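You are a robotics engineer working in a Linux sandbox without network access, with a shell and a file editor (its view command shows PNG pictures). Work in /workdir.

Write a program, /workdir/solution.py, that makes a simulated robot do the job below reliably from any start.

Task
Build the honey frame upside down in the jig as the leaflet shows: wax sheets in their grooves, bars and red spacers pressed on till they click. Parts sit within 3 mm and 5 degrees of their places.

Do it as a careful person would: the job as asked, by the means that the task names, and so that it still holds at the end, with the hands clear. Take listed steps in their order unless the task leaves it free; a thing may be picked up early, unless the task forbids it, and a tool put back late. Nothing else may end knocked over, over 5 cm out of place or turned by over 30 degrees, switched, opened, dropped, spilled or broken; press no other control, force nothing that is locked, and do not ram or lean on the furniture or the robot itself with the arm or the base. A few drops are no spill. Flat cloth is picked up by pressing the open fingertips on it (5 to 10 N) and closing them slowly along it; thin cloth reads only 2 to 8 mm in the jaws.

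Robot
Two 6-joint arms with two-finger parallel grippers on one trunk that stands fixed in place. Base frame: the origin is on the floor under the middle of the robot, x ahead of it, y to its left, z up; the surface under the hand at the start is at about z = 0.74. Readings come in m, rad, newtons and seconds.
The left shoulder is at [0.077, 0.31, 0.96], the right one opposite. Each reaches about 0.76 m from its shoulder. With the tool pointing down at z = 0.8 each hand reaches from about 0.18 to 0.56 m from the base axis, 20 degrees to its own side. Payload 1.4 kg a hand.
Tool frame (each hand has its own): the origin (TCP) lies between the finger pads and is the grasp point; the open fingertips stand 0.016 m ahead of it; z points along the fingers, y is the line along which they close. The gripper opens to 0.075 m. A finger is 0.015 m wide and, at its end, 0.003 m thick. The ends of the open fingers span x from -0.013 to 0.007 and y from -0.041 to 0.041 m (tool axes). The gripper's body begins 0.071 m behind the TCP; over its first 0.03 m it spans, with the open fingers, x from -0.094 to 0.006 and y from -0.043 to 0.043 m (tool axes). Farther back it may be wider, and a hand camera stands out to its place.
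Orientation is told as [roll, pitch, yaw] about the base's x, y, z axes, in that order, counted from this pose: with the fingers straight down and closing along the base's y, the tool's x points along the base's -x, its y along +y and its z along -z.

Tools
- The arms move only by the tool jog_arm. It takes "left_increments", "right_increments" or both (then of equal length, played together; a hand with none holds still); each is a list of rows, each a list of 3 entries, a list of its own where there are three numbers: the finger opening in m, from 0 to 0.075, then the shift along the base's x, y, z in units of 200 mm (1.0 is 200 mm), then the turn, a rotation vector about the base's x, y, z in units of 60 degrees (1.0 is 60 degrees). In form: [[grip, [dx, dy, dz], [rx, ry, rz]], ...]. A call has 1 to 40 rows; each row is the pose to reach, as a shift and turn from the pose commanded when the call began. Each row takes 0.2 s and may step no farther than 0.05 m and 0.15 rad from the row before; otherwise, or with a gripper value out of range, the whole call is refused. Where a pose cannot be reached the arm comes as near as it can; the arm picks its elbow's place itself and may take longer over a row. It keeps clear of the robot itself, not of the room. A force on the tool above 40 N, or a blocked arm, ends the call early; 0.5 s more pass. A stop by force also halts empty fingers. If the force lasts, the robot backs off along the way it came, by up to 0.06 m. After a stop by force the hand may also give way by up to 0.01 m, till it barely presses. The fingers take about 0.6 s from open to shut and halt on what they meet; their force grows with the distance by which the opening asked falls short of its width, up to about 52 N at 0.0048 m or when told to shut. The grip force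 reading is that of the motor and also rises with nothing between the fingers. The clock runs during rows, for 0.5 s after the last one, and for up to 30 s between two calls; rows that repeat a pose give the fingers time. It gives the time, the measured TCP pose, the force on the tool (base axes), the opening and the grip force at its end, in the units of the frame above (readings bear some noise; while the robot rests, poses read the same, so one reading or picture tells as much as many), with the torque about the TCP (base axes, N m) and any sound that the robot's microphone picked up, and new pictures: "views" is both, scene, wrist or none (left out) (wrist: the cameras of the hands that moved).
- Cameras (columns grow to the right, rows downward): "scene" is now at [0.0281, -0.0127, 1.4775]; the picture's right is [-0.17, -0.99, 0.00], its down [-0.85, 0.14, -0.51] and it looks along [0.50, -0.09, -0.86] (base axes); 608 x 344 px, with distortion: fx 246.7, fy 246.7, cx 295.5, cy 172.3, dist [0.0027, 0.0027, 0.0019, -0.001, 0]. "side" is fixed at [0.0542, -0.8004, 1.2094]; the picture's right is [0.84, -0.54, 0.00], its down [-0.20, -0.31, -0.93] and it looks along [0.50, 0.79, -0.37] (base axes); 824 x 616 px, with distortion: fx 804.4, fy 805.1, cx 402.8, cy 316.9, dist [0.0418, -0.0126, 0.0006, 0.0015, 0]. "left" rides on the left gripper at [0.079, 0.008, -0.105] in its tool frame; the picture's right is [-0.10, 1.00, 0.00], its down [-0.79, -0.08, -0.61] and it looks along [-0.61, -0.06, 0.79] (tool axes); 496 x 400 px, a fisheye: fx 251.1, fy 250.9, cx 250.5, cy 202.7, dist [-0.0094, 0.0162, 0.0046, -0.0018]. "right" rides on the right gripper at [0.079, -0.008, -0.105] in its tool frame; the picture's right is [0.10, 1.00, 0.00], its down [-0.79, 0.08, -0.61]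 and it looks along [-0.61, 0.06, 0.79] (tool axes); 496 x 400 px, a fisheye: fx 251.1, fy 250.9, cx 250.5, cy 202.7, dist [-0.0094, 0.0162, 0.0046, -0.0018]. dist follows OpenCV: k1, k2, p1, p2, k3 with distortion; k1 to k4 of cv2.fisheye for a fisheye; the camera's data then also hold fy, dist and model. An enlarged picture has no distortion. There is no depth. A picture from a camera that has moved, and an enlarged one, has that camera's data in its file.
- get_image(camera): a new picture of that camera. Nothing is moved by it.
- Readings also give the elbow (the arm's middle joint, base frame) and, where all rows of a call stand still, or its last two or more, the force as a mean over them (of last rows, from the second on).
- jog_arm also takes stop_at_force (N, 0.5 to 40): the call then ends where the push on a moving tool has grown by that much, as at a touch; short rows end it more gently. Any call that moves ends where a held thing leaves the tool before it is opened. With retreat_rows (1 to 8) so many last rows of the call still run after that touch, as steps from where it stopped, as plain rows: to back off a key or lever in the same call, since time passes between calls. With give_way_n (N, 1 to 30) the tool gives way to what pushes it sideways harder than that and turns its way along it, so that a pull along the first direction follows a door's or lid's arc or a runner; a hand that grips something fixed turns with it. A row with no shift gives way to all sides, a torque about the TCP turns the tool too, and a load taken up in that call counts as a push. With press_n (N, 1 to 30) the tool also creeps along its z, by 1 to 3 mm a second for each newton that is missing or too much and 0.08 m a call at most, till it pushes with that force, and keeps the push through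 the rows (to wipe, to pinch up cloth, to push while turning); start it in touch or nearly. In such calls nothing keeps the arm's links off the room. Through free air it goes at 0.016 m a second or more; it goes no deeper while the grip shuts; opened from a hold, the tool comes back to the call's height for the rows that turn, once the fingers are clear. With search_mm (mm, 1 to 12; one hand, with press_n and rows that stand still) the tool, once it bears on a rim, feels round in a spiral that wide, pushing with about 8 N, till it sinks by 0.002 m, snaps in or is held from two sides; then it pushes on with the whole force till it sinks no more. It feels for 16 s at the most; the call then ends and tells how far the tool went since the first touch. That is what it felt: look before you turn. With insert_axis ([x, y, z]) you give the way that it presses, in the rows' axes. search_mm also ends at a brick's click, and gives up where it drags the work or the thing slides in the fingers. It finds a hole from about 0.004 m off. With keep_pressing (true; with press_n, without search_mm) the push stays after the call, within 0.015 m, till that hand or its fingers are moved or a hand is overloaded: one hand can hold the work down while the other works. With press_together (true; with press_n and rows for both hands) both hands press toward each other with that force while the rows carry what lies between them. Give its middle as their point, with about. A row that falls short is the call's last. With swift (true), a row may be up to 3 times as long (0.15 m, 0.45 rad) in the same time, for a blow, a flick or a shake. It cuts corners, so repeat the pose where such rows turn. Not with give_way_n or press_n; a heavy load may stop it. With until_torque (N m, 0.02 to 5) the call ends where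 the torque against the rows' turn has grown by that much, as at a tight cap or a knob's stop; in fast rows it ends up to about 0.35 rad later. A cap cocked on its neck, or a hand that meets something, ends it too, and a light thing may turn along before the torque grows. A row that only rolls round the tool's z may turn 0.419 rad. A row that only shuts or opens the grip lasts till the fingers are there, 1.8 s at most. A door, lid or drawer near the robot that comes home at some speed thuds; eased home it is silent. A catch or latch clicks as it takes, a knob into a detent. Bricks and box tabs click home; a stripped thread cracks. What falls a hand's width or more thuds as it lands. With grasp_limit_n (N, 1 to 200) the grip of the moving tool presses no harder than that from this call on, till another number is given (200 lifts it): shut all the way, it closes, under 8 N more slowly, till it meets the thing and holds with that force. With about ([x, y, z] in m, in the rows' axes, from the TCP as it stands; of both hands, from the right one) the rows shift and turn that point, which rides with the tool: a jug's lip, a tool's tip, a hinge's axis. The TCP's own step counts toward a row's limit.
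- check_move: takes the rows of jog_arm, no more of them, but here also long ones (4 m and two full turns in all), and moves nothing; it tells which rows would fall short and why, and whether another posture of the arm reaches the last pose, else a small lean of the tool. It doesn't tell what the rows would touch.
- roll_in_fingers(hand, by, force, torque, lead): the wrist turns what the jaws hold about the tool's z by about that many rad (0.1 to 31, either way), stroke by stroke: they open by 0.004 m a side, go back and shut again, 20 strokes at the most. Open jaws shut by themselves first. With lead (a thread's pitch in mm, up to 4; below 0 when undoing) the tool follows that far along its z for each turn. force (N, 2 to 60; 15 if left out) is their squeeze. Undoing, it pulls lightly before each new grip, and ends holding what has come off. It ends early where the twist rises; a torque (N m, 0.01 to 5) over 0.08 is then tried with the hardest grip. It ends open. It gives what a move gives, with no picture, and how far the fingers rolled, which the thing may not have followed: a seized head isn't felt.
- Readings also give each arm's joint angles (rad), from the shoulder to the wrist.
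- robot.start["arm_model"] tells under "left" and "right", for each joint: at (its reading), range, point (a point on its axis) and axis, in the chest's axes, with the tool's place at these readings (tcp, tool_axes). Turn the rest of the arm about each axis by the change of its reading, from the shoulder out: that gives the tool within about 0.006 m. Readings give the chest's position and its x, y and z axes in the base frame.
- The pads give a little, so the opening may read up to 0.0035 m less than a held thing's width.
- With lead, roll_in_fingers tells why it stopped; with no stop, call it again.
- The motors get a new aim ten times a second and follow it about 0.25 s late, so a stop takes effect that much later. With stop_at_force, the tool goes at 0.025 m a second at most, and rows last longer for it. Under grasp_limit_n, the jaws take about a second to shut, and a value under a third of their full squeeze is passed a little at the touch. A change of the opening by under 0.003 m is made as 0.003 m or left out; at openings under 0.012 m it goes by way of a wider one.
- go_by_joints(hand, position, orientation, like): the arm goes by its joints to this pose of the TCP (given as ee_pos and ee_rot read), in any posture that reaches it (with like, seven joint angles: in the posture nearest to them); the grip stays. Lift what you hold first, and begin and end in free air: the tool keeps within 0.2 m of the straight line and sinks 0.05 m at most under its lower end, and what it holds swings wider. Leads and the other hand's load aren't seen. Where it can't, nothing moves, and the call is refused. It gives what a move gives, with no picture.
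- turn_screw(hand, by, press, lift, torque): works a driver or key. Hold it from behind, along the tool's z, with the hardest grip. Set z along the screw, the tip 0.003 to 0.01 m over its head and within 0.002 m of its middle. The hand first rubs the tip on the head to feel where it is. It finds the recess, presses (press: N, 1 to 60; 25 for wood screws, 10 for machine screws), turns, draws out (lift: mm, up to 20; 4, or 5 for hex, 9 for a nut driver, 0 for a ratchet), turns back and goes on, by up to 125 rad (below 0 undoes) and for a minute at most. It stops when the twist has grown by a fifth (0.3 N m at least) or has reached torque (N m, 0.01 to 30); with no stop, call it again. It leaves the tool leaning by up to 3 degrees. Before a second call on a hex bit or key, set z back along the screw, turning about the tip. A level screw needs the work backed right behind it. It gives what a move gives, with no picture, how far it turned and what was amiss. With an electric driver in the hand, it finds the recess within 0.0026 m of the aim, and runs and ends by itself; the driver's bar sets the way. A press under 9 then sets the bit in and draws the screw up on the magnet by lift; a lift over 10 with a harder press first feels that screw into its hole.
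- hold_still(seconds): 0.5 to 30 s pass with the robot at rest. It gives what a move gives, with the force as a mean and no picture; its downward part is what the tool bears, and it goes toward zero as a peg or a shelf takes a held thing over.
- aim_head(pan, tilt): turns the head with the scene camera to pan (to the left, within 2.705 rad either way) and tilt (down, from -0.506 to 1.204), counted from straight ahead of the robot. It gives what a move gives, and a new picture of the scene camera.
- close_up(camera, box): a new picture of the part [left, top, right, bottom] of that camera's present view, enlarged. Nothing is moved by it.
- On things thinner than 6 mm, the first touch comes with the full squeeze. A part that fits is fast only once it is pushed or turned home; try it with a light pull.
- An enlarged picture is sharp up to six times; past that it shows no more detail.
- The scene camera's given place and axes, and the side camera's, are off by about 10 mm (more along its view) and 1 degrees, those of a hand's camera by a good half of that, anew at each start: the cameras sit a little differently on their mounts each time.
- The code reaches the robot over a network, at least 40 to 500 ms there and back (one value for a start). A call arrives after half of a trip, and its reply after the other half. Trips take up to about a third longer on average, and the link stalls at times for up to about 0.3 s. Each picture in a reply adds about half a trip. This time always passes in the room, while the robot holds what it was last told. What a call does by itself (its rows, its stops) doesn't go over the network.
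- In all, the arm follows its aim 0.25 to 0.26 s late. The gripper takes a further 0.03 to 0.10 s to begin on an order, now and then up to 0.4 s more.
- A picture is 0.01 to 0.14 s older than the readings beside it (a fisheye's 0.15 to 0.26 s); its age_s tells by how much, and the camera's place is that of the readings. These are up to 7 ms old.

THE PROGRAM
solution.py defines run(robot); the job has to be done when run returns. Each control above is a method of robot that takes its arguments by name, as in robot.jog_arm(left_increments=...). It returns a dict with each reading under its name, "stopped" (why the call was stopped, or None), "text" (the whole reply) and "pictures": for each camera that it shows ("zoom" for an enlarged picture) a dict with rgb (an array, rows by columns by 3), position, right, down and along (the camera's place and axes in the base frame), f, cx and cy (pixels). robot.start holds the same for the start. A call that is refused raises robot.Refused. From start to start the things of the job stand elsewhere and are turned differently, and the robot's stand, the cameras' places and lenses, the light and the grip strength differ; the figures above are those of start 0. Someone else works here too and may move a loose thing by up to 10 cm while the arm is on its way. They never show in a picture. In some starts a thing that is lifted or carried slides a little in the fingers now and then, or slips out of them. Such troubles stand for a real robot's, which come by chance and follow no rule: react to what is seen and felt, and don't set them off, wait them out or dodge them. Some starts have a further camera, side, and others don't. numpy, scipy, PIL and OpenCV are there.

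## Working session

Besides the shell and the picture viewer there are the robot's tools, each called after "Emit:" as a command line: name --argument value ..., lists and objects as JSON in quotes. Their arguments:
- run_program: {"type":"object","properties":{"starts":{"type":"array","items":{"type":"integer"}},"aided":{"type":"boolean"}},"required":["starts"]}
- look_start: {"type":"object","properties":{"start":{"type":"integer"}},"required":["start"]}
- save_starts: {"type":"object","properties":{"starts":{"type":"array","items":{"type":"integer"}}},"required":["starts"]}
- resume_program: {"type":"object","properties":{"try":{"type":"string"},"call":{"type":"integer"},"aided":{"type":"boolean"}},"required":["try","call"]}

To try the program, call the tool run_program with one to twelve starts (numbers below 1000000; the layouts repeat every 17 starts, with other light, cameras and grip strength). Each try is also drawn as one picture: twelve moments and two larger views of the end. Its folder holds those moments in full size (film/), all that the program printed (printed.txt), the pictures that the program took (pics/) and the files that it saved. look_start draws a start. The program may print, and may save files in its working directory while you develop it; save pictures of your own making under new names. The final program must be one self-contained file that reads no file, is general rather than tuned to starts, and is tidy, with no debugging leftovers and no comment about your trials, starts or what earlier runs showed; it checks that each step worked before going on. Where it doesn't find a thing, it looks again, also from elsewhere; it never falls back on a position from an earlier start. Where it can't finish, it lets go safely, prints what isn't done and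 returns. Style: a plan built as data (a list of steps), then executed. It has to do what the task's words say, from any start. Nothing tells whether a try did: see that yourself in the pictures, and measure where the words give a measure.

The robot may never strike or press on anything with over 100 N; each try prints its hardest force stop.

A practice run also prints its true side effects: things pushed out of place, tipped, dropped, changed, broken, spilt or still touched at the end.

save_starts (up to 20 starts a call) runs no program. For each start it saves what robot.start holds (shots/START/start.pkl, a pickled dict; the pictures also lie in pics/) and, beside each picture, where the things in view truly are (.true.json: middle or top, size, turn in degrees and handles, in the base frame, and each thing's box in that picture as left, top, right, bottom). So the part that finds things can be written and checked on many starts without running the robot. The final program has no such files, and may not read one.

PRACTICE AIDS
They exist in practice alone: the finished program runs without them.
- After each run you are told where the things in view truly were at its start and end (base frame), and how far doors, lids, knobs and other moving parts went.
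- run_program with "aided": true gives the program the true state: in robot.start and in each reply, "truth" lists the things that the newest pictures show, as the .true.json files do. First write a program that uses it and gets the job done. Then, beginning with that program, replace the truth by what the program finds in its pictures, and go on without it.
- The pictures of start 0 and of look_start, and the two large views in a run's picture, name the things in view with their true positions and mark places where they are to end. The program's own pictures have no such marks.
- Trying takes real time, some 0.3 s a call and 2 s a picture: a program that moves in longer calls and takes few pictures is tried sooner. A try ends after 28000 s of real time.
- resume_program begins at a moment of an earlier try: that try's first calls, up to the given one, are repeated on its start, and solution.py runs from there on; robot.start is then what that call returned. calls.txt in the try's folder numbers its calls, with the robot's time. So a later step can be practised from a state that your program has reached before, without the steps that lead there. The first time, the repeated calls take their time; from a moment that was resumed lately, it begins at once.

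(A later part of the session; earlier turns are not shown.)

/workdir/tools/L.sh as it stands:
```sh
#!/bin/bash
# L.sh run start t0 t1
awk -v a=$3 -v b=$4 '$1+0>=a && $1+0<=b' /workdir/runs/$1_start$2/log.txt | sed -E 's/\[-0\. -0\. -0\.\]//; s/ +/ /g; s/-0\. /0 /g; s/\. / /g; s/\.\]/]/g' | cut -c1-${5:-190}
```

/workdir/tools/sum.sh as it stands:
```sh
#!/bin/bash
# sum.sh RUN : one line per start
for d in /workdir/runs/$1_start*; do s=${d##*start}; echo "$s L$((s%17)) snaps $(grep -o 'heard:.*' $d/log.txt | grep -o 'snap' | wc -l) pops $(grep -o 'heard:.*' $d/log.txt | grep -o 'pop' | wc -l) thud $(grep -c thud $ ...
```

Emit:
run_program --starts '[139,140,141,145,146,147,148,149,151,152,154,156]'

```text
start 139: the program ran to its end; ended at 1160 s after 538 calls; force stops 0; side effects: none; picture: runs/040_start139/film.png
truly, at the start (base frame, m): grooved top bar middle [0.557, -0.016, 0.748], turned -89.0 degrees; wax foundation sheet middle [0.451, -0.385, 0.804], turned -90.0 degrees; wax foundation sheet middle [0.509, -0.385, 0.804], turned -90.0 degrees; side bar middle [0.54, 0.355, 0.816], turned -90.0 degrees; side bar middle [0.54, 0.305, 0.816], turned -90.0 degrees; side bar middle [0.54, 0.255, 0.816], turned -90.0 degrees; thin bottom bar middle [0.606, -0.028, 0.755], turned -90.0 degrees; frame spacer middle [0.708, 0.239, 0.747], turned 55.0 degrees; frame spacer middle [0.524, 0.411, 0.747], turned -75.0 degrees
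truly, at the end (base frame, m): grooved top bar middle [0.465, -0.03, 0.768], turned -90.0 degrees; wax foundation sheet middle [0.464, 0.057, 0.83], turned 90.0 degrees; wax foundation sheet middle [0.465, -0.116, 0.83], turned 90.0 degrees; side bar middle [0.464, 0.144, 0.83], turned -90.0 degrees; side bar middle [0.465, -0.03, 0.83], turned -90.0 degrees; side bar middle [0.465, -0.203, 0.83], turned -89.0 degrees; thin bottom bar middle [0.465, -0.03, 0.895], turned -90.0 degrees; frame spacer middle [0.465, -0.22, 0.768], turned 89.0 degrees; frame spacer middle [0.464, 0.161, 0.768], turned -89.0 degrees

start 140: the program ran to its end; ended at 1069 s after 504 calls; force stops 0; side effects: none; picture: runs/040_start140/film.png
truly, at the start (base frame, m): grooved top bar middle [0.528, -0.006, 0.748], turned -90.0 degrees; wax foundation sheet middle [0.451, -0.385, 0.804], turned -90.0 degrees; wax foundation sheet middle [0.509, -0.385, 0.804], turned -90.0 degrees; side bar middle [0.54, 0.355, 0.816], turned -90.0 degrees; side bar middle [0.54, 0.305, 0.816], turned -90.0 degrees; side bar middle [0.54, 0.255, 0.816], turned -90.0 degrees; thin bottom bar middle [0.607, -0.049, 0.755], turned -92.0 degrees; frame spacer middle [0.262, 0.22, 0.747], turned -15.0 degrees; frame spacer middle [0.333, 0.132, 0.747], turned -41.0 degrees
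truly, at the end (base frame, m): grooved top bar middle [0.465, -0.03, 0.768], turned -90.0 degrees; wax foundation sheet middle [0.465, 0.057, 0.83], turned 90.0 degrees; wax foundation sheet middle [0.465, -0.116, 0.83], turned 90.0 degrees; side bar middle [0.464, 0.144, 0.83], turned -90.0 degrees; side bar middle [0.465, -0.03, 0.83], turned -90.0 degrees; side bar middle [0.466, -0.203, 0.83], turned -89.0 degrees; thin bottom bar middle [0.465, -0.03, 0.895], turned -90.0 degrees; frame spacer middle [0.464, 0.161, 0.768], turned 91.0 degrees; frame spacer middle [0.466, -0.22, 0.768], turned 90.0 degrees

start 141: the program ran to its end; ended at 1388 s after 557 calls; force stops 0; side effects: none; picture: runs/040_start141/film.png
truly, at the start (base frame, m): grooved top bar middle [0.548, 0.095, 0.748], turned -88.0 degrees; wax foundation sheet middle [0.451, -0.285, 0.804], turned -90.0 degrees; wax foundation sheet middle [0.509, -0.285, 0.804], turned -90.0 degrees; side bar middle [0.54, 0.455, 0.816], turned -90.0 degrees; side bar middle [0.54, 0.405, 0.816], turned -90.0 degrees; side bar middle [0.54, 0.355, 0.816], turned -90.0 degrees; thin bottom bar middle [0.609, 0.058, 0.755], turned -91.0 degrees; frame spacer middle [0.449, 0.403, 0.747], turned -82.0 degrees; frame spacer middle [0.397, 0.252, 0.747], turned -130.0 degrees
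truly, at the end (base frame, m): grooved top bar middle [0.465, 0.071, 0.768], turned -90.0 degrees; wax foundation sheet middle [0.465, 0.157, 0.83], turned -90.0 degrees; wax foundation sheet middle [0.465, -0.017, 0.83], turned -90.0 degrees; side bar middle [0.465, 0.244, 0.83], turned -90.0 degrees; side bar middle [0.465, 0.071, 0.83], turned 90.0 degrees; side bar middle [0.466, -0.103, 0.83], turned 90.0 degrees; thin bottom bar middle [0.465, 0.071, 0.895], turned -90.0 degrees; frame spacer middle [0.466, -0.12, 0.768], turned 89.0 degrees; frame spacer middle [0.465, 0.261, 0.768], turned 91.0 degrees

start 145: the program ran to its end; ended at 1254 s after 530 calls; force stops 0; side effects: none; picture: runs/040_start145/film.png
truly, at the start (base frame, m): grooved top bar middle [0.325, 0.024, 0.748], turned 97.0 degrees; wax foundation sheet middle [0.451, -0.385, 0.804], turned -90.0 degrees; wax foundation sheet middle [0.509, -0.385, 0.804], turned -90.0 degrees; side bar middle [0.54, 0.355, 0.816], turned -90.0 degrees; side bar middle [0.54, 0.305, 0.816], turned -90.0 degrees; side bar middle [0.54, 0.255, 0.816], turned -90.0 degrees; thin bottom bar middle [0.585, -0.047, 0.752], turned -72.0 degrees; frame spacer middle [0.709, 0.253, 0.747], turned -9.0 degrees; frame spacer middle [0.59, 0.174, 0.747], turned -118.0 degrees
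truly, at the end (base frame, m): grooved top bar middle [0.465, -0.03, 0.768], turned 90.0 degrees; wax foundation sheet middle [0.466, 0.057, 0.83], turned 90.0 degrees; wax foundation sheet middle [0.466, -0.116, 0.83], turned 90.0 degrees; side bar middle [0.465, 0.144, 0.83], turned -89.0 degrees; side bar middle [0.465, -0.03, 0.83], turned -90.0 degrees; side bar middle [0.466, -0.203, 0.83], turned -90.0 degrees; thin bottom bar middle [0.465, -0.03, 0.895], turned -90.0 degrees; frame spacer middle [0.466, -0.22, 0.768], turned -91.0 degrees; frame spacer middle [0.465, 0.161, 0.768], turned 90.0 degrees

start 146: the program ran to its end; ended at 1230 s after 526 calls; force stops 0; side effects: none; picture: runs/040_start146/film.png
truly, at the start (base frame, m): grooved top bar middle [0.343, -0.098, 0.748], turned 94.0 degrees; wax foundation sheet middle [0.451, -0.435, 0.804], turned -90.0 degrees; wax foundation sheet middle [0.509, -0.435, 0.804], turned -90.0 degrees; side bar middle [0.54, 0.305, 0.816], turned -90.0 degrees; side bar middle [0.54, 0.255, 0.816], turned -90.0 degrees; side bar middle [0.54, 0.205, 0.816], turned -90.0 degrees; thin bottom bar middle [0.555, -0.092, 0.745], turned -86.0 degrees; frame spacer middle [0.581, 0.114, 0.747], turned 82.0 degrees; frame spacer middle [0.637, 0.159, 0.747], turned -156.0 degrees
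truly, at the end (base frame, m): grooved top bar middle [0.465, -0.08, 0.768], turned 90.0 degrees; wax foundation sheet middle [0.466, 0.007, 0.83], turned 90.0 degrees; wax foundation sheet middle [0.466, -0.167, 0.83], turned 90.0 degrees; side bar middle [0.465, 0.093, 0.83], turned -89.0 degrees; side bar middle [0.465, -0.08, 0.83], turned -90.0 degrees; side bar middle [0.465, -0.254, 0.83], turned -90.0 degrees; thin bottom bar middle [0.465, -0.08, 0.895], turned -90.0 degrees; frame spacer middle [0.465, 0.11, 0.768], turned 91.0 degrees; frame spacer middle [0.465, -0.271, 0.768], turned 90.0 degrees

start 147: the program ran to its end; ended at 1191 s after 566 calls; force stops 0; side effects: none; picture: runs/040_start147/film.png
truly, at the start (base frame, m): grooved top bar middle [0.564, -0.143, 0.748], turned -91.0 degrees; wax foundation sheet middle [0.451, -0.485, 0.804], turned -90.0 degrees; wax foundation sheet middle [0.509, -0.485, 0.804], turned -90.0 degrees; side bar middle [0.54, 0.255, 0.816], turned -90.0 degrees; side bar middle [0.54, 0.205, 0.816], turned -90.0 degrees; side bar middle [0.54, 0.155, 0.816], turned -90.0 degrees; thin bottom bar middle [0.605, -0.13, 0.755], turned -90.0 degrees; frame spacer middle [0.372, 0.227, 0.747], turned -88.0 degrees; frame spacer middle [0.619, 0.088, 0.747], turned -113.0 degrees
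truly, at the end (base frame, m): grooved top bar middle [0.465, -0.13, 0.768], turned -90.0 degrees; wax foundation sheet middle [0.465, -0.044, 0.83], turned 90.0 degrees; wax foundation sheet middle [0.466, -0.216, 0.83], turned 90.0 degrees; side bar middle [0.465, 0.044, 0.83], turned -90.0 degrees; side bar middle [0.465, -0.13, 0.83], turned -90.0 degrees; side bar middle [0.465, -0.303, 0.83], turned -90.0 degrees; thin bottom bar middle [0.465, -0.13, 0.895], turned -90.0 degrees; frame spacer middle [0.465, 0.061, 0.768], turned -89.0 degrees; frame spacer middle [0.465, -0.32, 0.768], turned 91.0 degrees
1059 setback: the right arm was stopped: stopped in row 7 (right hand): the held thing left the tool; the commanded pose is

start 148: the program ran to its end; ended at 1443 s after 551 calls; force stops 0; side effects: none; picture: runs/040_start148/film.png
truly, at the start (base frame, m): grooved top bar middle [0.554, -0.047, 0.748], turned -92.0 degrees; wax foundation sheet middle [0.451, -0.385, 0.804], turned -90.0 degrees; wax foundation sheet middle [0.509, -0.385, 0.804], turned -90.0 degrees; side bar middle [0.54, 0.355, 0.816], turned -90.0 degrees; side bar middle [0.54, 0.305, 0.816], turned -90.0 degrees; side bar middle [0.54, 0.255, 0.816], turned -90.0 degrees; thin bottom bar middle [0.605, -0.028, 0.755], turned -90.0 degrees; frame spacer middle [0.604, 0.353, 0.747], turned 30.0 degrees; frame spacer middle [0.394, -0.042, 0.747], turned 34.0 degrees
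truly, at the end (base frame, m): grooved top bar middle [0.465, -0.03, 0.768], turned -90.0 degrees; wax foundation sheet middle [0.465, 0.057, 0.83], turned 90.0 degrees; wax foundation sheet middle [0.466, -0.117, 0.83], turned 90.0 degrees; side bar middle [0.464, 0.144, 0.83], turned -89.0 degrees; side bar middle [0.465, -0.03, 0.83], turned -90.0 degrees; side bar middle [0.466, -0.203, 0.83], turned -90.0 degrees; thin bottom bar middle [0.465, -0.03, 0.895], turned -90.0 degrees; frame spacer middle [0.466, -0.22, 0.768], turned 90.0 degrees; frame spacer middle [0.464, 0.161, 0.768], turned -90.0 degrees
1167 setback: the spacer is not seen where it should be

start 149: the program ran to its end; ended at 1094 s after 503 calls; force stops 0; side effects: none; picture: runs/040_start149/film.png
truly, at the start (base frame, m): grooved top bar middle [0.548, -0.041, 0.748], turned -88.0 degrees; wax foundation sheet middle [0.451, -0.385, 0.804], turned -90.0 degrees; wax foundation sheet middle [0.509, -0.385, 0.804], turned -90.0 degrees; side bar middle [0.54, 0.355, 0.816], turned -90.0 degrees; side bar middle [0.54, 0.305, 0.816], turned -90.0 degrees; side bar middle [0.54, 0.255, 0.816], turned -90.0 degrees; thin bottom bar middle [0.605, -0.03, 0.755], turned -90.0 degrees; frame spacer middle [0.362, 0.201, 0.747], turned 65.0 degrees; frame spacer middle [0.47, 0.308, 0.747], turned 29.0 degrees
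truly, at the end (base frame, m): grooved top bar middle [0.465, -0.03, 0.768], turned -90.0 degrees; wax foundation sheet middle [0.464, 0.057, 0.83], turned 90.0 degrees; wax foundation sheet middle [0.465, -0.116, 0.83], turned 90.0 degrees; side bar middle [0.464, 0.144, 0.83], turned -90.0 degrees; side bar middle [0.465, -0.03, 0.83], turned -90.0 degrees; side bar middle [0.466, -0.203, 0.83], turned -89.0 degrees; thin bottom bar middle [0.465, -0.03, 0.895], turned -90.0 degrees; frame spacer middle [0.464, 0.161, 0.768], turned -90.0 degrees; frame spacer middle [0.466, -0.22, 0.768], turned 89.0 degrees

start 151: the program ran to its end; ended at 1748 s after 855 calls; force stops 0; side effects: none; picture: runs/040_start151/film.png
truly, at the start (base frame, m): grooved top bar middle [0.542, 0.034, 0.748], turned -87.0 degrees; wax foundation sheet middle [0.451, -0.285, 0.804], turned -90.0 degrees; wax foundation sheet middle [0.509, -0.285, 0.804], turned -90.0 degrees; side bar middle [0.54, 0.455, 0.816], turned -90.0 degrees; side bar middle [0.54, 0.405, 0.816], turned -90.0 degrees; side bar middle [0.54, 0.355, 0.816], turned -90.0 degrees; thin bottom bar middle [0.605, 0.07, 0.755], turned -90.0 degrees; frame spacer middle [0.656, 0.322, 0.747], turned -36.0 degrees; frame spacer middle [0.322, 0.105, 0.747], turned -118.0 degrees
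truly, at the end (base frame, m): grooved top bar middle [0.465, 0.07, 0.768], turned -90.0 degrees; wax foundation sheet middle [0.464, 0.158, 0.83], turned -90.0 degrees; wax foundation sheet middle [0.464, -0.017, 0.83], turned -90.0 degrees; side bar middle [0.464, 0.244, 0.83], turned -90.0 degrees; side bar middle [0.465, 0.07, 0.83], turned -90.0 degrees; side bar middle [0.465, -0.103, 0.83], turned -90.0 degrees; thin bottom bar middle [0.465, 0.07, 0.895], turned -90.0 degrees; frame spacer middle [0.464, 0.261, 0.768], turned -90.0 degrees; frame spacer middle [0.465, -0.12, 0.768], turned -90.0 degrees
898 setback: the bottom bar is not seen where it should be
924 setback: the bottom bar is not seen where it should be
1328 setback: the spacer is not seen where it should be

start 152: the program ran to its end; ended at 1203 s after 571 calls; force stops 0; side effects: none; picture: runs/040_start152/film.png
truly, at the start (base frame, m): grooved top bar middle [0.561, -0.062, 0.748], turned -89.0 degrees; wax foundation sheet middle [0.451, -0.385, 0.804], turned -90.0 degrees; wax foundation sheet middle [0.509, -0.385, 0.804], turned -90.0 degrees; side bar middle [0.54, 0.355, 0.816], turned -90.0 degrees; side bar middle [0.54, 0.305, 0.816], turned -90.0 degrees; side bar middle [0.54, 0.255, 0.816], turned -90.0 degrees; thin bottom bar middle [0.63, -0.017, 0.745], turned -90.0 degrees; frame spacer middle [0.608, 0.282, 0.747], turned -35.0 degrees; frame spacer middle [0.341, 0.076, 0.747], turned 111.0 degrees
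truly, at the end (base frame, m): grooved top bar middle [0.465, -0.03, 0.768], turned -90.0 degrees; wax foundation sheet middle [0.465, 0.057, 0.83], turned 90.0 degrees; wax foundation sheet middle [0.465, -0.116, 0.83], turned 90.0 degrees; side bar middle [0.464, 0.144, 0.83], turned -90.0 degrees; side bar middle [0.465, -0.03, 0.83], turned -90.0 degrees; side bar middle [0.465, -0.203, 0.83], turned -89.0 degrees; thin bottom bar middle [0.465, -0.03, 0.895], turned -90.0 degrees; frame spacer middle [0.466, -0.22, 0.768], turned -91.0 degrees; frame spacer middle [0.464, 0.161, 0.768], turned -88.0 degrees

start 154: the program ran to its end; ended at 1461 s after 599 calls; force stops 0; side effects: none; picture: runs/040_start154/film.png
truly, at the start (base frame, m): grooved top bar middle [0.556, -0.136, 0.748], turned -86.0 degrees; wax foundation sheet middle [0.451, -0.435, 0.804], turned -90.0 degrees; wax foundation sheet middle [0.509, -0.435, 0.804], turned -90.0 degrees; side bar middle [0.54, 0.305, 0.816], turned -90.0 degrees; side bar middle [0.54, 0.255, 0.816], turned -90.0 degrees; side bar middle [0.54, 0.205, 0.816], turned -90.0 degrees; thin bottom bar middle [0.653, -0.107, 0.745], turned -103.0 degrees; frame spacer middle [0.62, 0.275, 0.747], turned 95.0 degrees; frame spacer middle [0.296, 0.083, 0.747], turned -70.0 degrees
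truly, at the end (base frame, m): grooved top bar middle [0.465, -0.08, 0.768], turned -90.0 degrees; wax foundation sheet middle [0.466, 0.006, 0.83], turned 90.0 degrees; wax foundation sheet middle [0.466, -0.166, 0.83], turned 90.0 degrees; side bar middle [0.465, 0.093, 0.83], turned -90.0 degrees; side bar middle [0.465, -0.08, 0.83], turned -90.0 degrees; side bar middle [0.465, -0.254, 0.83], turned -90.0 degrees; thin bottom bar middle [0.465, -0.08, 0.895], turned -90.0 degrees; frame spacer middle [0.465, -0.271, 0.768], turned -90.0 degrees; frame spacer middle [0.465, 0.11, 0.768], turned 92.0 degrees

start 156: the program ran to its end; ended at 1350 s after 542 calls; force stops 0; side effects: none; picture: runs/040_start156/film.png
truly, at the start (base frame, m): grooved top bar middle [0.557, -0.016, 0.748], turned -89.0 degrees; wax foundation sheet middle [0.451, -0.385, 0.804], turned -90.0 degrees; wax foundation sheet middle [0.509, -0.385, 0.804], turned -90.0 degrees; side bar middle [0.54, 0.355, 0.816], turned -90.0 degrees; side bar middle [0.54, 0.305, 0.816], turned -90.0 degrees; side bar middle [0.54, 0.255, 0.816], turned -90.0 degrees; thin bottom bar middle [0.606, -0.028, 0.755], turned -90.0 degrees; frame spacer middle [0.708, 0.239, 0.747], turned 55.0 degrees; frame spacer middle [0.524, 0.411, 0.747], turned -75.0 degrees
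truly, at the end (base frame, m): grooved top bar middle [0.465, -0.03, 0.768], turned -90.0 degrees; wax foundation sheet middle [0.465, 0.056, 0.83], turned 90.0 degrees; wax foundation sheet middle [0.465, -0.116, 0.83], turned 90.0 degrees; side bar middle [0.466, 0.144, 0.83], turned -90.0 degrees; side bar middle [0.465, -0.03, 0.83], turned -91.0 degrees; side bar middle [0.465, -0.203, 0.83], turned -90.0 degrees; thin bottom bar middle [0.465, -0.03, 0.895], turned -90.0 degrees; frame spacer middle [0.465, -0.22, 0.768], turned 89.0 degrees; frame spacer middle [0.466, 0.161, 0.768], turned -89.0 degrees
```

```bash
cd /workdir; tools/sum.sh 040 | cut -c1-150; tools/L.sh 040 151 870 1130 230 | grep -vE 'travel|off |aim_here|jaws' | cut -c1-230 | head -60
```

```text
139 L3 snaps 6 pops 0 thud 0 done 9 setb 0 via 2 repress 0 noroute 1 leant 0 purch 7 10 10 11 27 39 4 6 7 6  1159.9 END cpu 149
140 L4 snaps 6 pops 0 thud 0 done 9 setb 0 via 0 repress 0 noroute 1 leant 0 purch 7 10 11 10 23 37 4 7 7  1069.4 END cpu 56
141 L5 snaps 6 pops 0 thud 0 done 9 setb 0 via 2 repress 0 noroute 3 leant 0 purch 7 4 4 4 24 35 3 5 5 7  1387.4 END cpu 101
145 L9 snaps 6 pops 0 thud 0 done 9 setb 0 via 1 repress 0 noroute 2 leant 0 purch 7 10 10 4 21 37 3 6 5 5  1254.3 END cpu 85
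146 L10 snaps 7 pops 1 thud 0 done 9 setb 0 via 1 repress 0 noroute 1 leant 0 purch 6 10 10 11 37 37 4 7 5 4  1229.7 END cpu 92
147 L11 snaps 7 pops 1 thud 0 done 9 setb 1 via 1 repress 1 noroute 0 leant 0 purch 7 10 10 11 24 38 4 5 6 6 5  1191.4 END cpu 94
148 L12 snaps 6 pops 0 thud 0 done 9 setb 1 via 2 repress 0 noroute 5 leant 0 purch 7 10 10 3 25 37 3 6 6 5  1442.5 END cpu 162
149 L13 snaps 6 pops 0 thud 0 done 9 setb 0 via 1 repress 0 noroute 2 leant 0 purch 7 10 10 11 26 35 4 5 7 6  1094.3 END cpu 75
151 L15 snaps 7 pops 1 thud 0 done 9 setb 3 via 3 repress 7 noroute 0 leant 0 purch 7 10 10 4 29 34 4 6 6 6 6  1747.7 END cpu 172
152 L16 snaps 6 pops 0 thud 0 done 9 setb 0 via 1 repress 0 noroute 1 leant 0 purch 7 10 10 10 25 37 4 6 5 4  1203.3 END cpu 85
154 L1 snaps 7 pops 1 thud 0 done 9 setb 0 via 1 repress 3 noroute 1 leant 0 purch 7 4 11 10 24 36 4 6 6 6  1461.1 END cpu 104
156 L3 snaps 6 pops 0 thud 0 done 9 setb 0 via 2 repress 0 noroute 1 leant 0 purch 7 10 10 11 25 36 3 7 7 7  1349.5 END cpu 137
 871.0 slide l [0.4 1.2 -1 0 0 -0.1] miss1.3 w31.3 F[2.4 -0.8 1 ]
 871.0 v054 l:0.97/58 d0.9 s:0.68/217 d0.5 s:0.64/196 d0.5 | bottom bar 0.84 0.87/134 [140.1 -0.1 10.8 0.1 -1.2 0 ] mv0.7 f4 t0.4
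 874.2 slide l [0 -0.1 2.9 -0.3 0.1 -0.1] miss0.9 w31.3 F[0.9 0.3 1.5]
 877.8 steady l [0.8 0.1 1.3 0.1 0 0 ] miss0.9 w31.3 F[-4.1 -0.1 0.4] sag [0 -1 5 -4 -1 -0] 4s
 879.6 == grasp done 
 882.1 slide l [0.4 -1.7 3.6 0.1 -0.3 -0.3] miss2.3 w9.3 F[-7 2.1 0.2]
 882.1 v055 l:0.82/15 d1.8 l:0.78/132 d1.8 s:0.70/219 d0.3 s:0.70/168 d0.3 | bottom bar 0.90 0.93/107 [142.7 -0.4 35.2 0 -14 -0.2] mv2.3 f4 t0.5
 882.1 == lift done purchase 4.7 
 885.4 slide l [-1.2 1.8 -4.2 0.2 0.4 0.2] miss2.7 w9.3 F[8 -2.1 -1.3]
 898.1 v056 r:0.65/43 d0.0 r:0.68/49 d0.0 r:0.59/42 d0.0 l:0.76/28 d0.0 l:0.88/81 d0.0 s:0.68/69 d0.0 s:0.78/117 d0.0 | bottom bar NOT 0.03 0.20/130 [5.1 -0.4 188 -0.3 -0.9 -0.1] mv0.0 f20 t3.5
 898.1 PRINT setback: the bottom bar is not seen where it should be
 913.1 v057 s:0.66/332 d0.4 | side bar 0.42 0.63/64 [0.2 -173.7 20.2 0 -0.4 0.1] mv0.3 f9 t0.5
 913.1 ##### bottom bar SEAT [0 0 150 0 0 0] l0.28@[0,40,5] w9 t35 k0 t0.0
 916.0 slide l [0.9 1 -0.5 0.2 0 0 ] miss1.5 w9.0 F[0.3 -0.3 -1.1]
 924.2 v058 r:0.58/40 d0.0 r:0.57/43 d0.0 r:0.62/43 d0.0 l:0.65/22 d0.0 l:0.88/87 d0.0 s:0.52/72 d0.0 s:0.55/114 d0.0 | bottom bar NOT 0.05 0.19/124 [3.4 0.5 195.6 0.1 -0.4 0 ] mv0.0 f20 t3.6
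 924.2 PRINT setback: the bottom bar is not seen where it should be
 939.4 v059 s:0.65/332 d0.8 | side bar 0.41 0.62/62 [-0.9 -173.6 19.3 0.2 -0.7 0 ] mv1.2 f9 t0.5
 939.4 ##### bottom bar SEAT [0 0 150 0 0 0] l0.28@[0,40,5] w9 t35 k1 t0.0
 947.1 v060 r:0.45/24 d1.4 r:0.78/103 d1.4 r:0.59/80 d1.4 l:0.78/29 d0.9 l:0.88/82 d0.9 s:0.46/153 d1.7 s:0.64/264 d1.7 | bottom bar 0.05 0.24/131 [5.9 0.2 189.9 -0.5 -2.5 -0.4] mv2.9 f20 t4.1
 954.6 slide l [5.5 -2.7 10.3 -1.2 -2.1 -0.1] miss7.8 w9.0 F[-2.5 1.5 2.7]
 954.6 v061 r:0.49/22 d0.8 r:0.77/114 d0.8 r:0.61/78 d0.8 l:0.68/22 d0.7 l:0.86/81 d0.7 s:0.47/155 d0.3 s:0.62/263 d0.3 | bottom bar 0.05 0.23/125 [5.9 -2.5 190.1 0 -2.1 0.1] mv3.8 f20 t3.7 stray bottom bar 3
 961.6 >> heard: pop
 961.6 slide l [6.6 -2.5 11.5 -1.4 -2.2 0 ] miss8.9 w9.0 F[-3.8 1.1 1.8]
 961.6 v062 r:0.19/22 d0.7 r:0.75/104 d0.7 r:0.64/78 d0.7 l:0.66/17 d0.3 l:0.84/78 d0.3 s:0.48/155 d1.5 s:0.63/266 d1.5 | bottom bar 0.05 0.26/127 [6.6 -3.3 189.3 -0.2 -3.3 -0.1] mv1.9 f20 t3.5 stray bottom bar 3
 968.5 slide l [6.5 -3 12.3 -1.4 -2.6 0 ] miss8.9 w9.0 F[-4.5 0.1 1.7]
 968.5 v063 r:0.18/21 d0.4 r:0.76/100 d0.4 r:0.66/77 d0.4 l:0.85/14 d1.1 l:0.85/82 d1.1 s:0.45/157 d1.0 s:0.62/266 d1.0 | bottom bar 0.05 0.25/128 [6.6 -4.1 189.1 -0.7 -2.6 -0.3] mv1.3 f20 t4.0
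 975.9 slide l [7.1 -4.2 11.8 -1.8 -2.3 -0.2] miss9.4 w9.0 F[-3.1 -0.2 3.1]
 975.9 v064 r:0.18/22 d0.3 r:0.76/102 d0.3 r:0.67/77 d0.3 l:0.90/13 d0.8 l:0.89/73 d0.8 s:0.45/157 d0.6 s:0.61/262 d0.6 | bottom bar 0.12 0.24/123 [6.7 -4.9 188.9 -1.1 -2.1 -0.6] mv1.0 f20 t4.3
 983.6 slide l [6.9 -5.2 11 -1.9 -1.8 -0.1] miss9.9 w9.0 F[0.6 0.5 4.4]
 983.6 v065 r:0.12/18 d0.4 r:0.72/105 d0.4 r:0.64/77 d0.4 l:0.43/28 d0.8 l:0.83/66 d0.8 s:0.66/148 d0.4 s:0.64/257 d0.4 | bottom bar 0.26 0.39/153 [1.7 -5 166.8 8.3 -0.5 -2.5] mv21.3 f20 t4.3 stray bottom bar 8
 991.4 slide l [-1.7 0.5 -1.7 0.3 0.4 -0.1] miss2.2 w9.0 F[6 0 0.3]
 991.4 v066 r:0.54/49 d0.7 r:0.77/147 d0.7 r:0.68/140 d0.7 l:0.60/56 d0.9 l:0.87/93 d0.9 s:0.61/202 d0.1 s:0.63/306 d0.1 | bottom bar 0.51 0.60/150 [2.3 -0.6 165.5 4.3 0.5 2.9] mv8.7 f15 t3.5 stray bottom bar 8
1004.2 steady l [0.6 0.5 0.4 0 -0.1 0 ] miss0.9 w9.0 F[-2 -0.1 -0.3] sag [-1 0 -2 -5 -3 3] 13s
1004.2 v067 r:0.58/64 d0.6 r:0.79/149 d0.6 r:0.70/166 d0.6 l:0.70/45 d1.1 s:0.60/212 d0.6 s:0.62/319 d0.6 | bottom bar 0.47 0.56/142 [1.5 1.6 165.7 -0.1 -0.2 -0.1] mv1.4 f25 t4.9
1014.2 steady l [0 0 -1.9 0 0.3 0.1] miss0.8 w9.0 F[-2.3 -0.5 -0.9] sag [-1 -3 -3 -3 -3 1] 10s
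1016.4 part [1.4 -1 160 -0.3 -0.8 -0.3] w9.0 F[-2.1 -0.7 -0.9]
1018.6 part [-0.3 -0.4 156.9 -0.1 -0.1 -0.1] w9.0 F[2.6 0.3 0.8]
1020.9 part [-0.2 -0.3 150.9 0 0 0.1] w9.0 F[0.3 -0.3 0.7]
1020.9 == put done purchase 4.7 
1029.4 slide l [1.2 1.1 -1.5 0.5 -0.5 -0.1] miss2.0 w9.0 F[-0.2 -0.1 5 ] push 7
1031.7 slide l [2.1 1.1 -3.1 0.7 -0.6 -0.2] miss3.0 w9.0 F[-3.6 -0.9 10.7] push 13
1033.9 slide l [3.5 1.8 -3.7 0.8 -1.1 -0.2] miss4.7 w9.0 F[0.7 -0.1 15.5] push 17
1036.3 slide l [3.7 1.6 -4.2 1 -1.1 -0.2] miss4.8 w9.0 F[0 -0.5 18.3] push 21
1038.7 >> heard: snap
1038.7 slide l [3.5 2.1 -5.3 1.1 -1.4 -0.3] miss5.2 w9.0 F[-0.7 0 21.1] push 25
1042.7 == press done clicks 3 
1047.4 slide l [0.4 -1.9 2 -0.3 0 -0.1] miss2.0 w22.9 F[-7.2 -0.9 -1.5]
1047.4 == let_go done 
1047.4 PRINT done: press on the bottom bar
1047.4 ### press bottom bar [0 0 0] l0.85@[0,20,4] w10 t30 k0
1049.6 slide l [1.4 -1.4 2.9 -0.1 -0.5 -0.1] miss2.2 w31.9 F[-2.6 -0.4 -1.6]
1053.1 v068 l:0.73/145 d0.3 s:0.71/398 d1.3 s:0.70/359 d1.3 | bottom bar 0.76 0.79/114 [0.2 -0.2 150.3 0.1 -1.6 -0.1] mv0.4 f4 t0.6
1058.0 steady l [-1.3 -0.9 -0.7 0 0.3 0 ] miss1.6 w31.9 F[-0.2 1.1 -0.4] sag [1 -2 -3 -1 -1 -2] 5s
1060.4 slide l [0.1 -1.3 1.7 -0.3 0.1 -0.2] miss1.4 w31.9 F[0.7 0.7 1.4]
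1064.0 steady l [1.3 0.1 -0.5 0 -0.2 0 ] miss1.3 w31.9 F[-0.7 0.4 0.3] sag [0 -2 -3 2 -1 -1] 4s
1066.0 == grasp done 
1066.0 v069 l:0.81/64 d1.4 s:0.68/371 d0.4 s:0.67/300 d0.4 | bottom bar 0.75 0.79/91 [0.4 0.1 149.9 0 -1.6 -0.2] mv0.5 f4 t0.5
1069.0 slide l [-0.1 0.9 -1.3 0.3 0.1 0 ] miss1.2 w9.3 F[-2 1.1 5.7] push 7
1070.8 slide l [0 2.3 -2 0.6 0.1 0 ] miss2.7 w9.3 F[0.2 -0.2 11.5] push 13
1072.6 slide l [-0.2 2.7 -2.4 0.7 0.2 0.1] miss3.2 w9.3 F[0 0.2 14.8] push 17
```

View /workdir/runs/040_start151/v056.jpg

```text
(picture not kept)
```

```bash
cd /workdir && sed -n 95,303p src/c_vision.py
```

```text
    """Points on the visible edges of a body in a view, with the picture's steps across each."""

    def __init__(self, view, body, bodies, spacing=5.0):
        self.view, self.body = view, body
        eye = view.T[:3, 3]
        a, b = apply(body.T, body.ends[:, 0]), apply(body.T, body.ends[:, 1])
        span = np.linalg.norm(np.cross(b - a, unit(a + b - 2 * eye)), axis=1)
        pixels = span * view.f[0] / np.maximum(np.linalg.norm((a + b) / 2 - eye, axis=1), 0.1)
        counts = np.where(pixels < 5, 0, np.clip(np.sqrt(pixels * 30) / spacing, 1, 40)).astype(int)
        self.edge = np.repeat(np.arange(len(a)), counts)
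        part = (np.arange(len(self.edge)) - np.repeat(np.cumsum(counts) - counts, counts) + 1) / (counts[self.edge] + 1)
        self.local = body.ends[self.edge, 0] + part[:, None] * np.diff(body.ends, axis=1)[self.edge, 0]
        points = apply(body.T, self.local)
        self.uv, inside = view.project(points)
        along = unit(view.project(points + unit(b - a)[self.edge] * 1e-4)[0] - self.uv)
        self.across = np.c_[-along[:, 1], along[:, 0]]
        self.keep(inside & (points[:, 2] > TABLE_Z + 1.5 * MM) & (np.linalg.norm(points - eye, axis=1) > 0.045))
        self.expected = np.zeros((len(self.uv), 3))
        if len(self.uv):
            self.foresee(bodies)

    def keep(self, which):
        for name in ("edge", "local", "uv", "across", "expected"):
            if hasattr(self, name):
                setattr(self, name, getattr(self, name)[which])

    def foresee(self, bodies):
        """Keeps the points where two different surfaces meet and works out the step between them."""
        eye, n = self.view.T[:3, 3], len(self.uv)
        uv = np.concatenate([self.uv + k * self.across for k in (-2.2, -0.2, 0.2, 2.2)])
        far, material, normal = cast(eye, self.view.rays(uv), bodies)
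        far, material, normal = far.reshape(4, n), material.reshape(4, n), normal.reshape(4, n, 3)
        distance = np.linalg.norm(apply(self.body.T, self.local) - eye, axis=1)
        seen = np.abs(far[1:3].min(0) - distance) < 1.0 * MM + distance / self.view.f[0]
        shade = TINTS[material]
        shade[..., 0] += 0.45 * (np.maximum(normal[..., 2], -0.3) - 1)
        same = material[1:] == material[:-1]
        flat = same & ((normal[1:] * normal[:-1]).sum(-1) > 0.97)
        alone = np.where(same[1], flat[0] & flat[2], same[0] & same[2])
        self.expected = shade[2] - shade[1]
        for palm in (body for body in bodies if body.name == "palm" and isinstance(self.body, Part)):
            inside = apply(inverse(palm.T) @ self.body.T, self.local)
            self.expected[((inside > SHADE[0]) & (inside < SHADE[1])).all(1)] = np.nan
        self.keep(seen & ~flat[1] & alone & (material != MASK).all(0))

    def measure(self, reach):
        """Finds the steps within reach pixels of each point and rates how well they suit it."""
        t = np.arange(-reach - 3, reach + 4, dtype=float)
        line = self.uv[:, None] + t[None, :, None] * self.across[:, None]
        along = np.c_[self.across[:, 1], -self.across[:, 0]][:, None]
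        colour = sum(self.view.colours(line + k * along) for k in (-1.5, 0, 1.5)) / 3
        steep = np.linalg.norm(colour[:, 2:] - colour[:, :-2], axis=2)
        before, here, after = steep[:, 1:-3], steep[:, 2:-2], steep[:, 3:-1]
        tints = tint(colour)
        step = tints[:, 5:-1] - tints[:, 1:-5]
        strength = np.linalg.norm(step, axis=2)
        size = np.linalg.norm(self.expected, axis=1)[:, None]
        vague = ~(size > 0.12)
        agree = (unit(step) * unit(np.nan_to_num(self.expected))[:, None]).sum(2)
        quality = (np.where(vague, 0.35, np.clip((agree - 0.3) / 0.5, 0, 1))
                   * np.minimum(strength / np.where(vague, 0.2, 0.4 * size), 1) ** 2)
        framed = ((line > 2) & (line < self.view.size - 3)).all(2)[:, 3:-3]
        quality *= (here >= before) & (here > after) & (here > 3) & framed
        offset = t[3:-3] + 0.5 * (after - before) / np.maximum(2 * here - before - after, 1e-6)
        best = np.argsort(-quality, axis=1)[:, :3 + reach // 6]
        self.quality, self.offset = (np.take_along_axis(v, best, 1) for v in (quality, offset))
        self.worth = np.where(vague[:, 0], 0.35, 1.0)
        self.share = 1 / np.sqrt(np.maximum(np.bincount(self.edge)[self.edge] / 3, 1))

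    def slide(self):
        """How far each point has moved across its edge since it was measured."""
        return ((self.view.project(apply(self.body.T, self.local))[0] - self.uv) * self.across).sum(1)

    def slopes(self, freedoms):
        """Pixels across the edge for a unit of each freedom."""
        points = apply(self.body.T, self.local)
        uv = self.view.project(points)[0]
        nudged = [self.view.project(points + axis * 1e-5)[0] for axis in np.eye(3)]
        g = np.stack([((moved - uv) * self.across).sum(1) for moved in nudged], 1) * 1e5
        return np.hstack([((self.body in f.movers) - (self.view in f.movers))
                          * np.c_[g, np.cross(points - f.pivot, g)] @ f.basis for f in freedoms])

    def matches(self, width):
        return self.quality * np.exp(-0.5 * ((self.slide()[:, None] - self.offset) / width) ** 2)


class Freedom:
    """A way in which views and bodies may be off together; basis holds one twist per unit of doubt."""

    def __init__(self, movers, pivot, *doubts):
        self.movers, self.pivot = list(movers), np.array(pivot, float)
        twists = np.hstack([np.diag(d) if np.ndim(d) == 1 else d for d in doubts])
        axes, sizes, _ = np.linalg.svd(twists, full_matrices=False)
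        self.basis = (axes * sizes)[:, sizes > 1e-9]
        self.used = np.zeros(self.basis.shape[1])
        self.spread, self.motion = self.basis @ self.basis.T, np.eye(4)

    def move(self, step):
        motion = screw(self.basis @ step, self.pivot)
        self.used, self.motion = self.used + step, motion @ self.motion
        for mover in self.movers:
            mover.T = motion @ mover.T

    def undo(self):
        back, self.used, self.motion = inverse(self.motion), 0 * self.used, np.eye(4)
        for mover in self.movers:
            mover.T = back @ mover.T


def doubt(mm, degrees):
    return np.r_[np.broadcast_to(mm, 3) * MM, np.broadcast_to(degrees, 3) * DEG]


def turned(T, sizes):
    """A doubt that is given along the axes of T."""
    return np.kron(np.eye(2), T[:3, :3]) * sizes


def move_all(freedoms, step):
    for f, part in zip(freedoms, np.split(step, np.cumsum([len(f.used) for f in freedoms]))):
        f.move(part)


def search(groups, freedoms, reach):
    """Tries many poses at once and moves to the one at which most edges match."""
    J = np.vstack([g.slopes(freedoms) for g in groups]).astype(np.float32)
    used = np.concatenate([f.used for f in freedoms])
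    weight = np.concatenate([g.share for g in groups]).astype(np.float32)
    t = np.arange(-reach - 1, reach + 2)
    rows = np.arange(len(J)) * len(t)
    centres, spread = np.zeros((1, len(used))), np.eye(len(used))
    for width in (reach / 6, reach / 9, reach / 14, reach / 22, reach / 35, 1.0):
        width = max(width, 1.0)
        table = np.vstack([(g.quality[..., None] * np.exp(-0.5 * ((t - g.offset[..., None]) / width) ** 2)).max(1)
                           for g in groups]).astype(np.float32)
        table[:, [0, -1]] = 0
        trials = centres[DICE.integers(len(centres), size=2500)] + DICE.normal(size=(2500, len(used))) @ spread
        trials = np.vstack([centres, trials])
        at = np.clip(np.rint(trials.astype(np.float32) @ J.T).astype(np.int32) + reach + 1, 0, len(t) - 1)
        score = table.ravel()[at + rows] @ weight - 0.004 * weight.sum() * ((trials + used) ** 2).sum(1)
        centres = trials[np.argsort(-score)[:25]]
        stiffness = np.eye(len(used)) * 4 + J.T @ J / (len(J) * (0.45 * width) ** 2)
        spread = np.linalg.cholesky(np.linalg.inv(stiffness)).T
    move_all(freedoms, centres[0])


def settle(groups, freedoms, widths):
    """Least squares on the nearest suitable steps."""
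    for width in widths:
        H = np.eye(sum(len(f.used) for f in freedoms))
        pull = -np.concatenate([f.used for f in freedoms])
        for g in groups:
            J, match = g.slopes(freedoms), g.matches(width)
            match = match / (match.sum(1, keepdims=True) + 0.15)
            weight = g.share * g.worth / (0.6 * width) ** 2
            H += J.T @ (J * (weight * match.sum(1))[:, None])
            pull += J.T @ (weight * (match * (g.offset - g.slide()[:, None])).sum(1))
        move_all(freedoms, np.linalg.solve(H, pull))
    cover, k = np.linalg.inv(H), 0
    for f in freedoms:
        n = len(f.used)
        f.spread = f.basis @ cover[k:k + n, k:k + n] @ f.basis.T
        k += n


def edge_groups(views, targets, bodies, spacing=5.0):
    groups = (Edges(v, b, bodies, spacing) for v in views for b in targets)
    return [g for g in groups if len(g.uv)]


def fit(views, targets, bodies, freedoms, wide=True):
    """Moves the freedoms till the targets' edges lie on the pictures' edges; gives the matches."""
    if wide:
        groups = edge_groups(views, targets, bodies, 7.0)
        if groups:
            swing = np.concatenate([np.linalg.norm(g.slopes(freedoms), axis=1) for g in groups])
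            reach = int(np.clip(2.5 * np.percentile(swing, 85), 8, 110))
            for g in groups:
                g.measure(reach)
            search(groups, freedoms, reach)
            settle(groups, freedoms, (3.0, 2.0, 1.5) if reach > 25 else (1.5,))
    for widths in ((2.2, 1.6, 1.2), (1.2, 0.9, 0.8)):
        groups = edge_groups(views, targets, bodies)
        for g in groups:
            g.measure(7)
        settle(groups, freedoms, widths)
    return groups


def evidence(groups):
    """Roughly the log odds that the pictures show what is foreseen."""
    return sum(g.share @ (1.8 * g.matches(1.2).max(1) - 0.8 * g.worth) for g in groups)


def matched(groups):
    """The share of the foreseen edge points that were found."""
    return sum(g.matches(1.2).max(1).sum() for g in groups) / (sum(g.worth.sum() for g in groups) + 4)


def agreement(groups, body):
    """How well a body was found; the way in which it might most easily lie shifted counts most."""
    groups = [g for g in groups if g.body is body]
    if not groups:
        return 0.0
    found, worth = np.concatenate([g.matches(1.2).max(1) for g in groups]), np.concatenate([g.worth for g in groups])
    shifts = [Freedom([body], body.T[:3, 3], axis) for axis in np.hsplit(turned(body.T, doubt(1, 0))[:, :3], 3)]
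    facing = unit(np.vstack([g.slopes(shifts) for g in groups])) ** 2
    overall = matched(groups)
    return min(overall, ((found @ facing + 3 * overall) / (worth @ facing + 3)).min())
```

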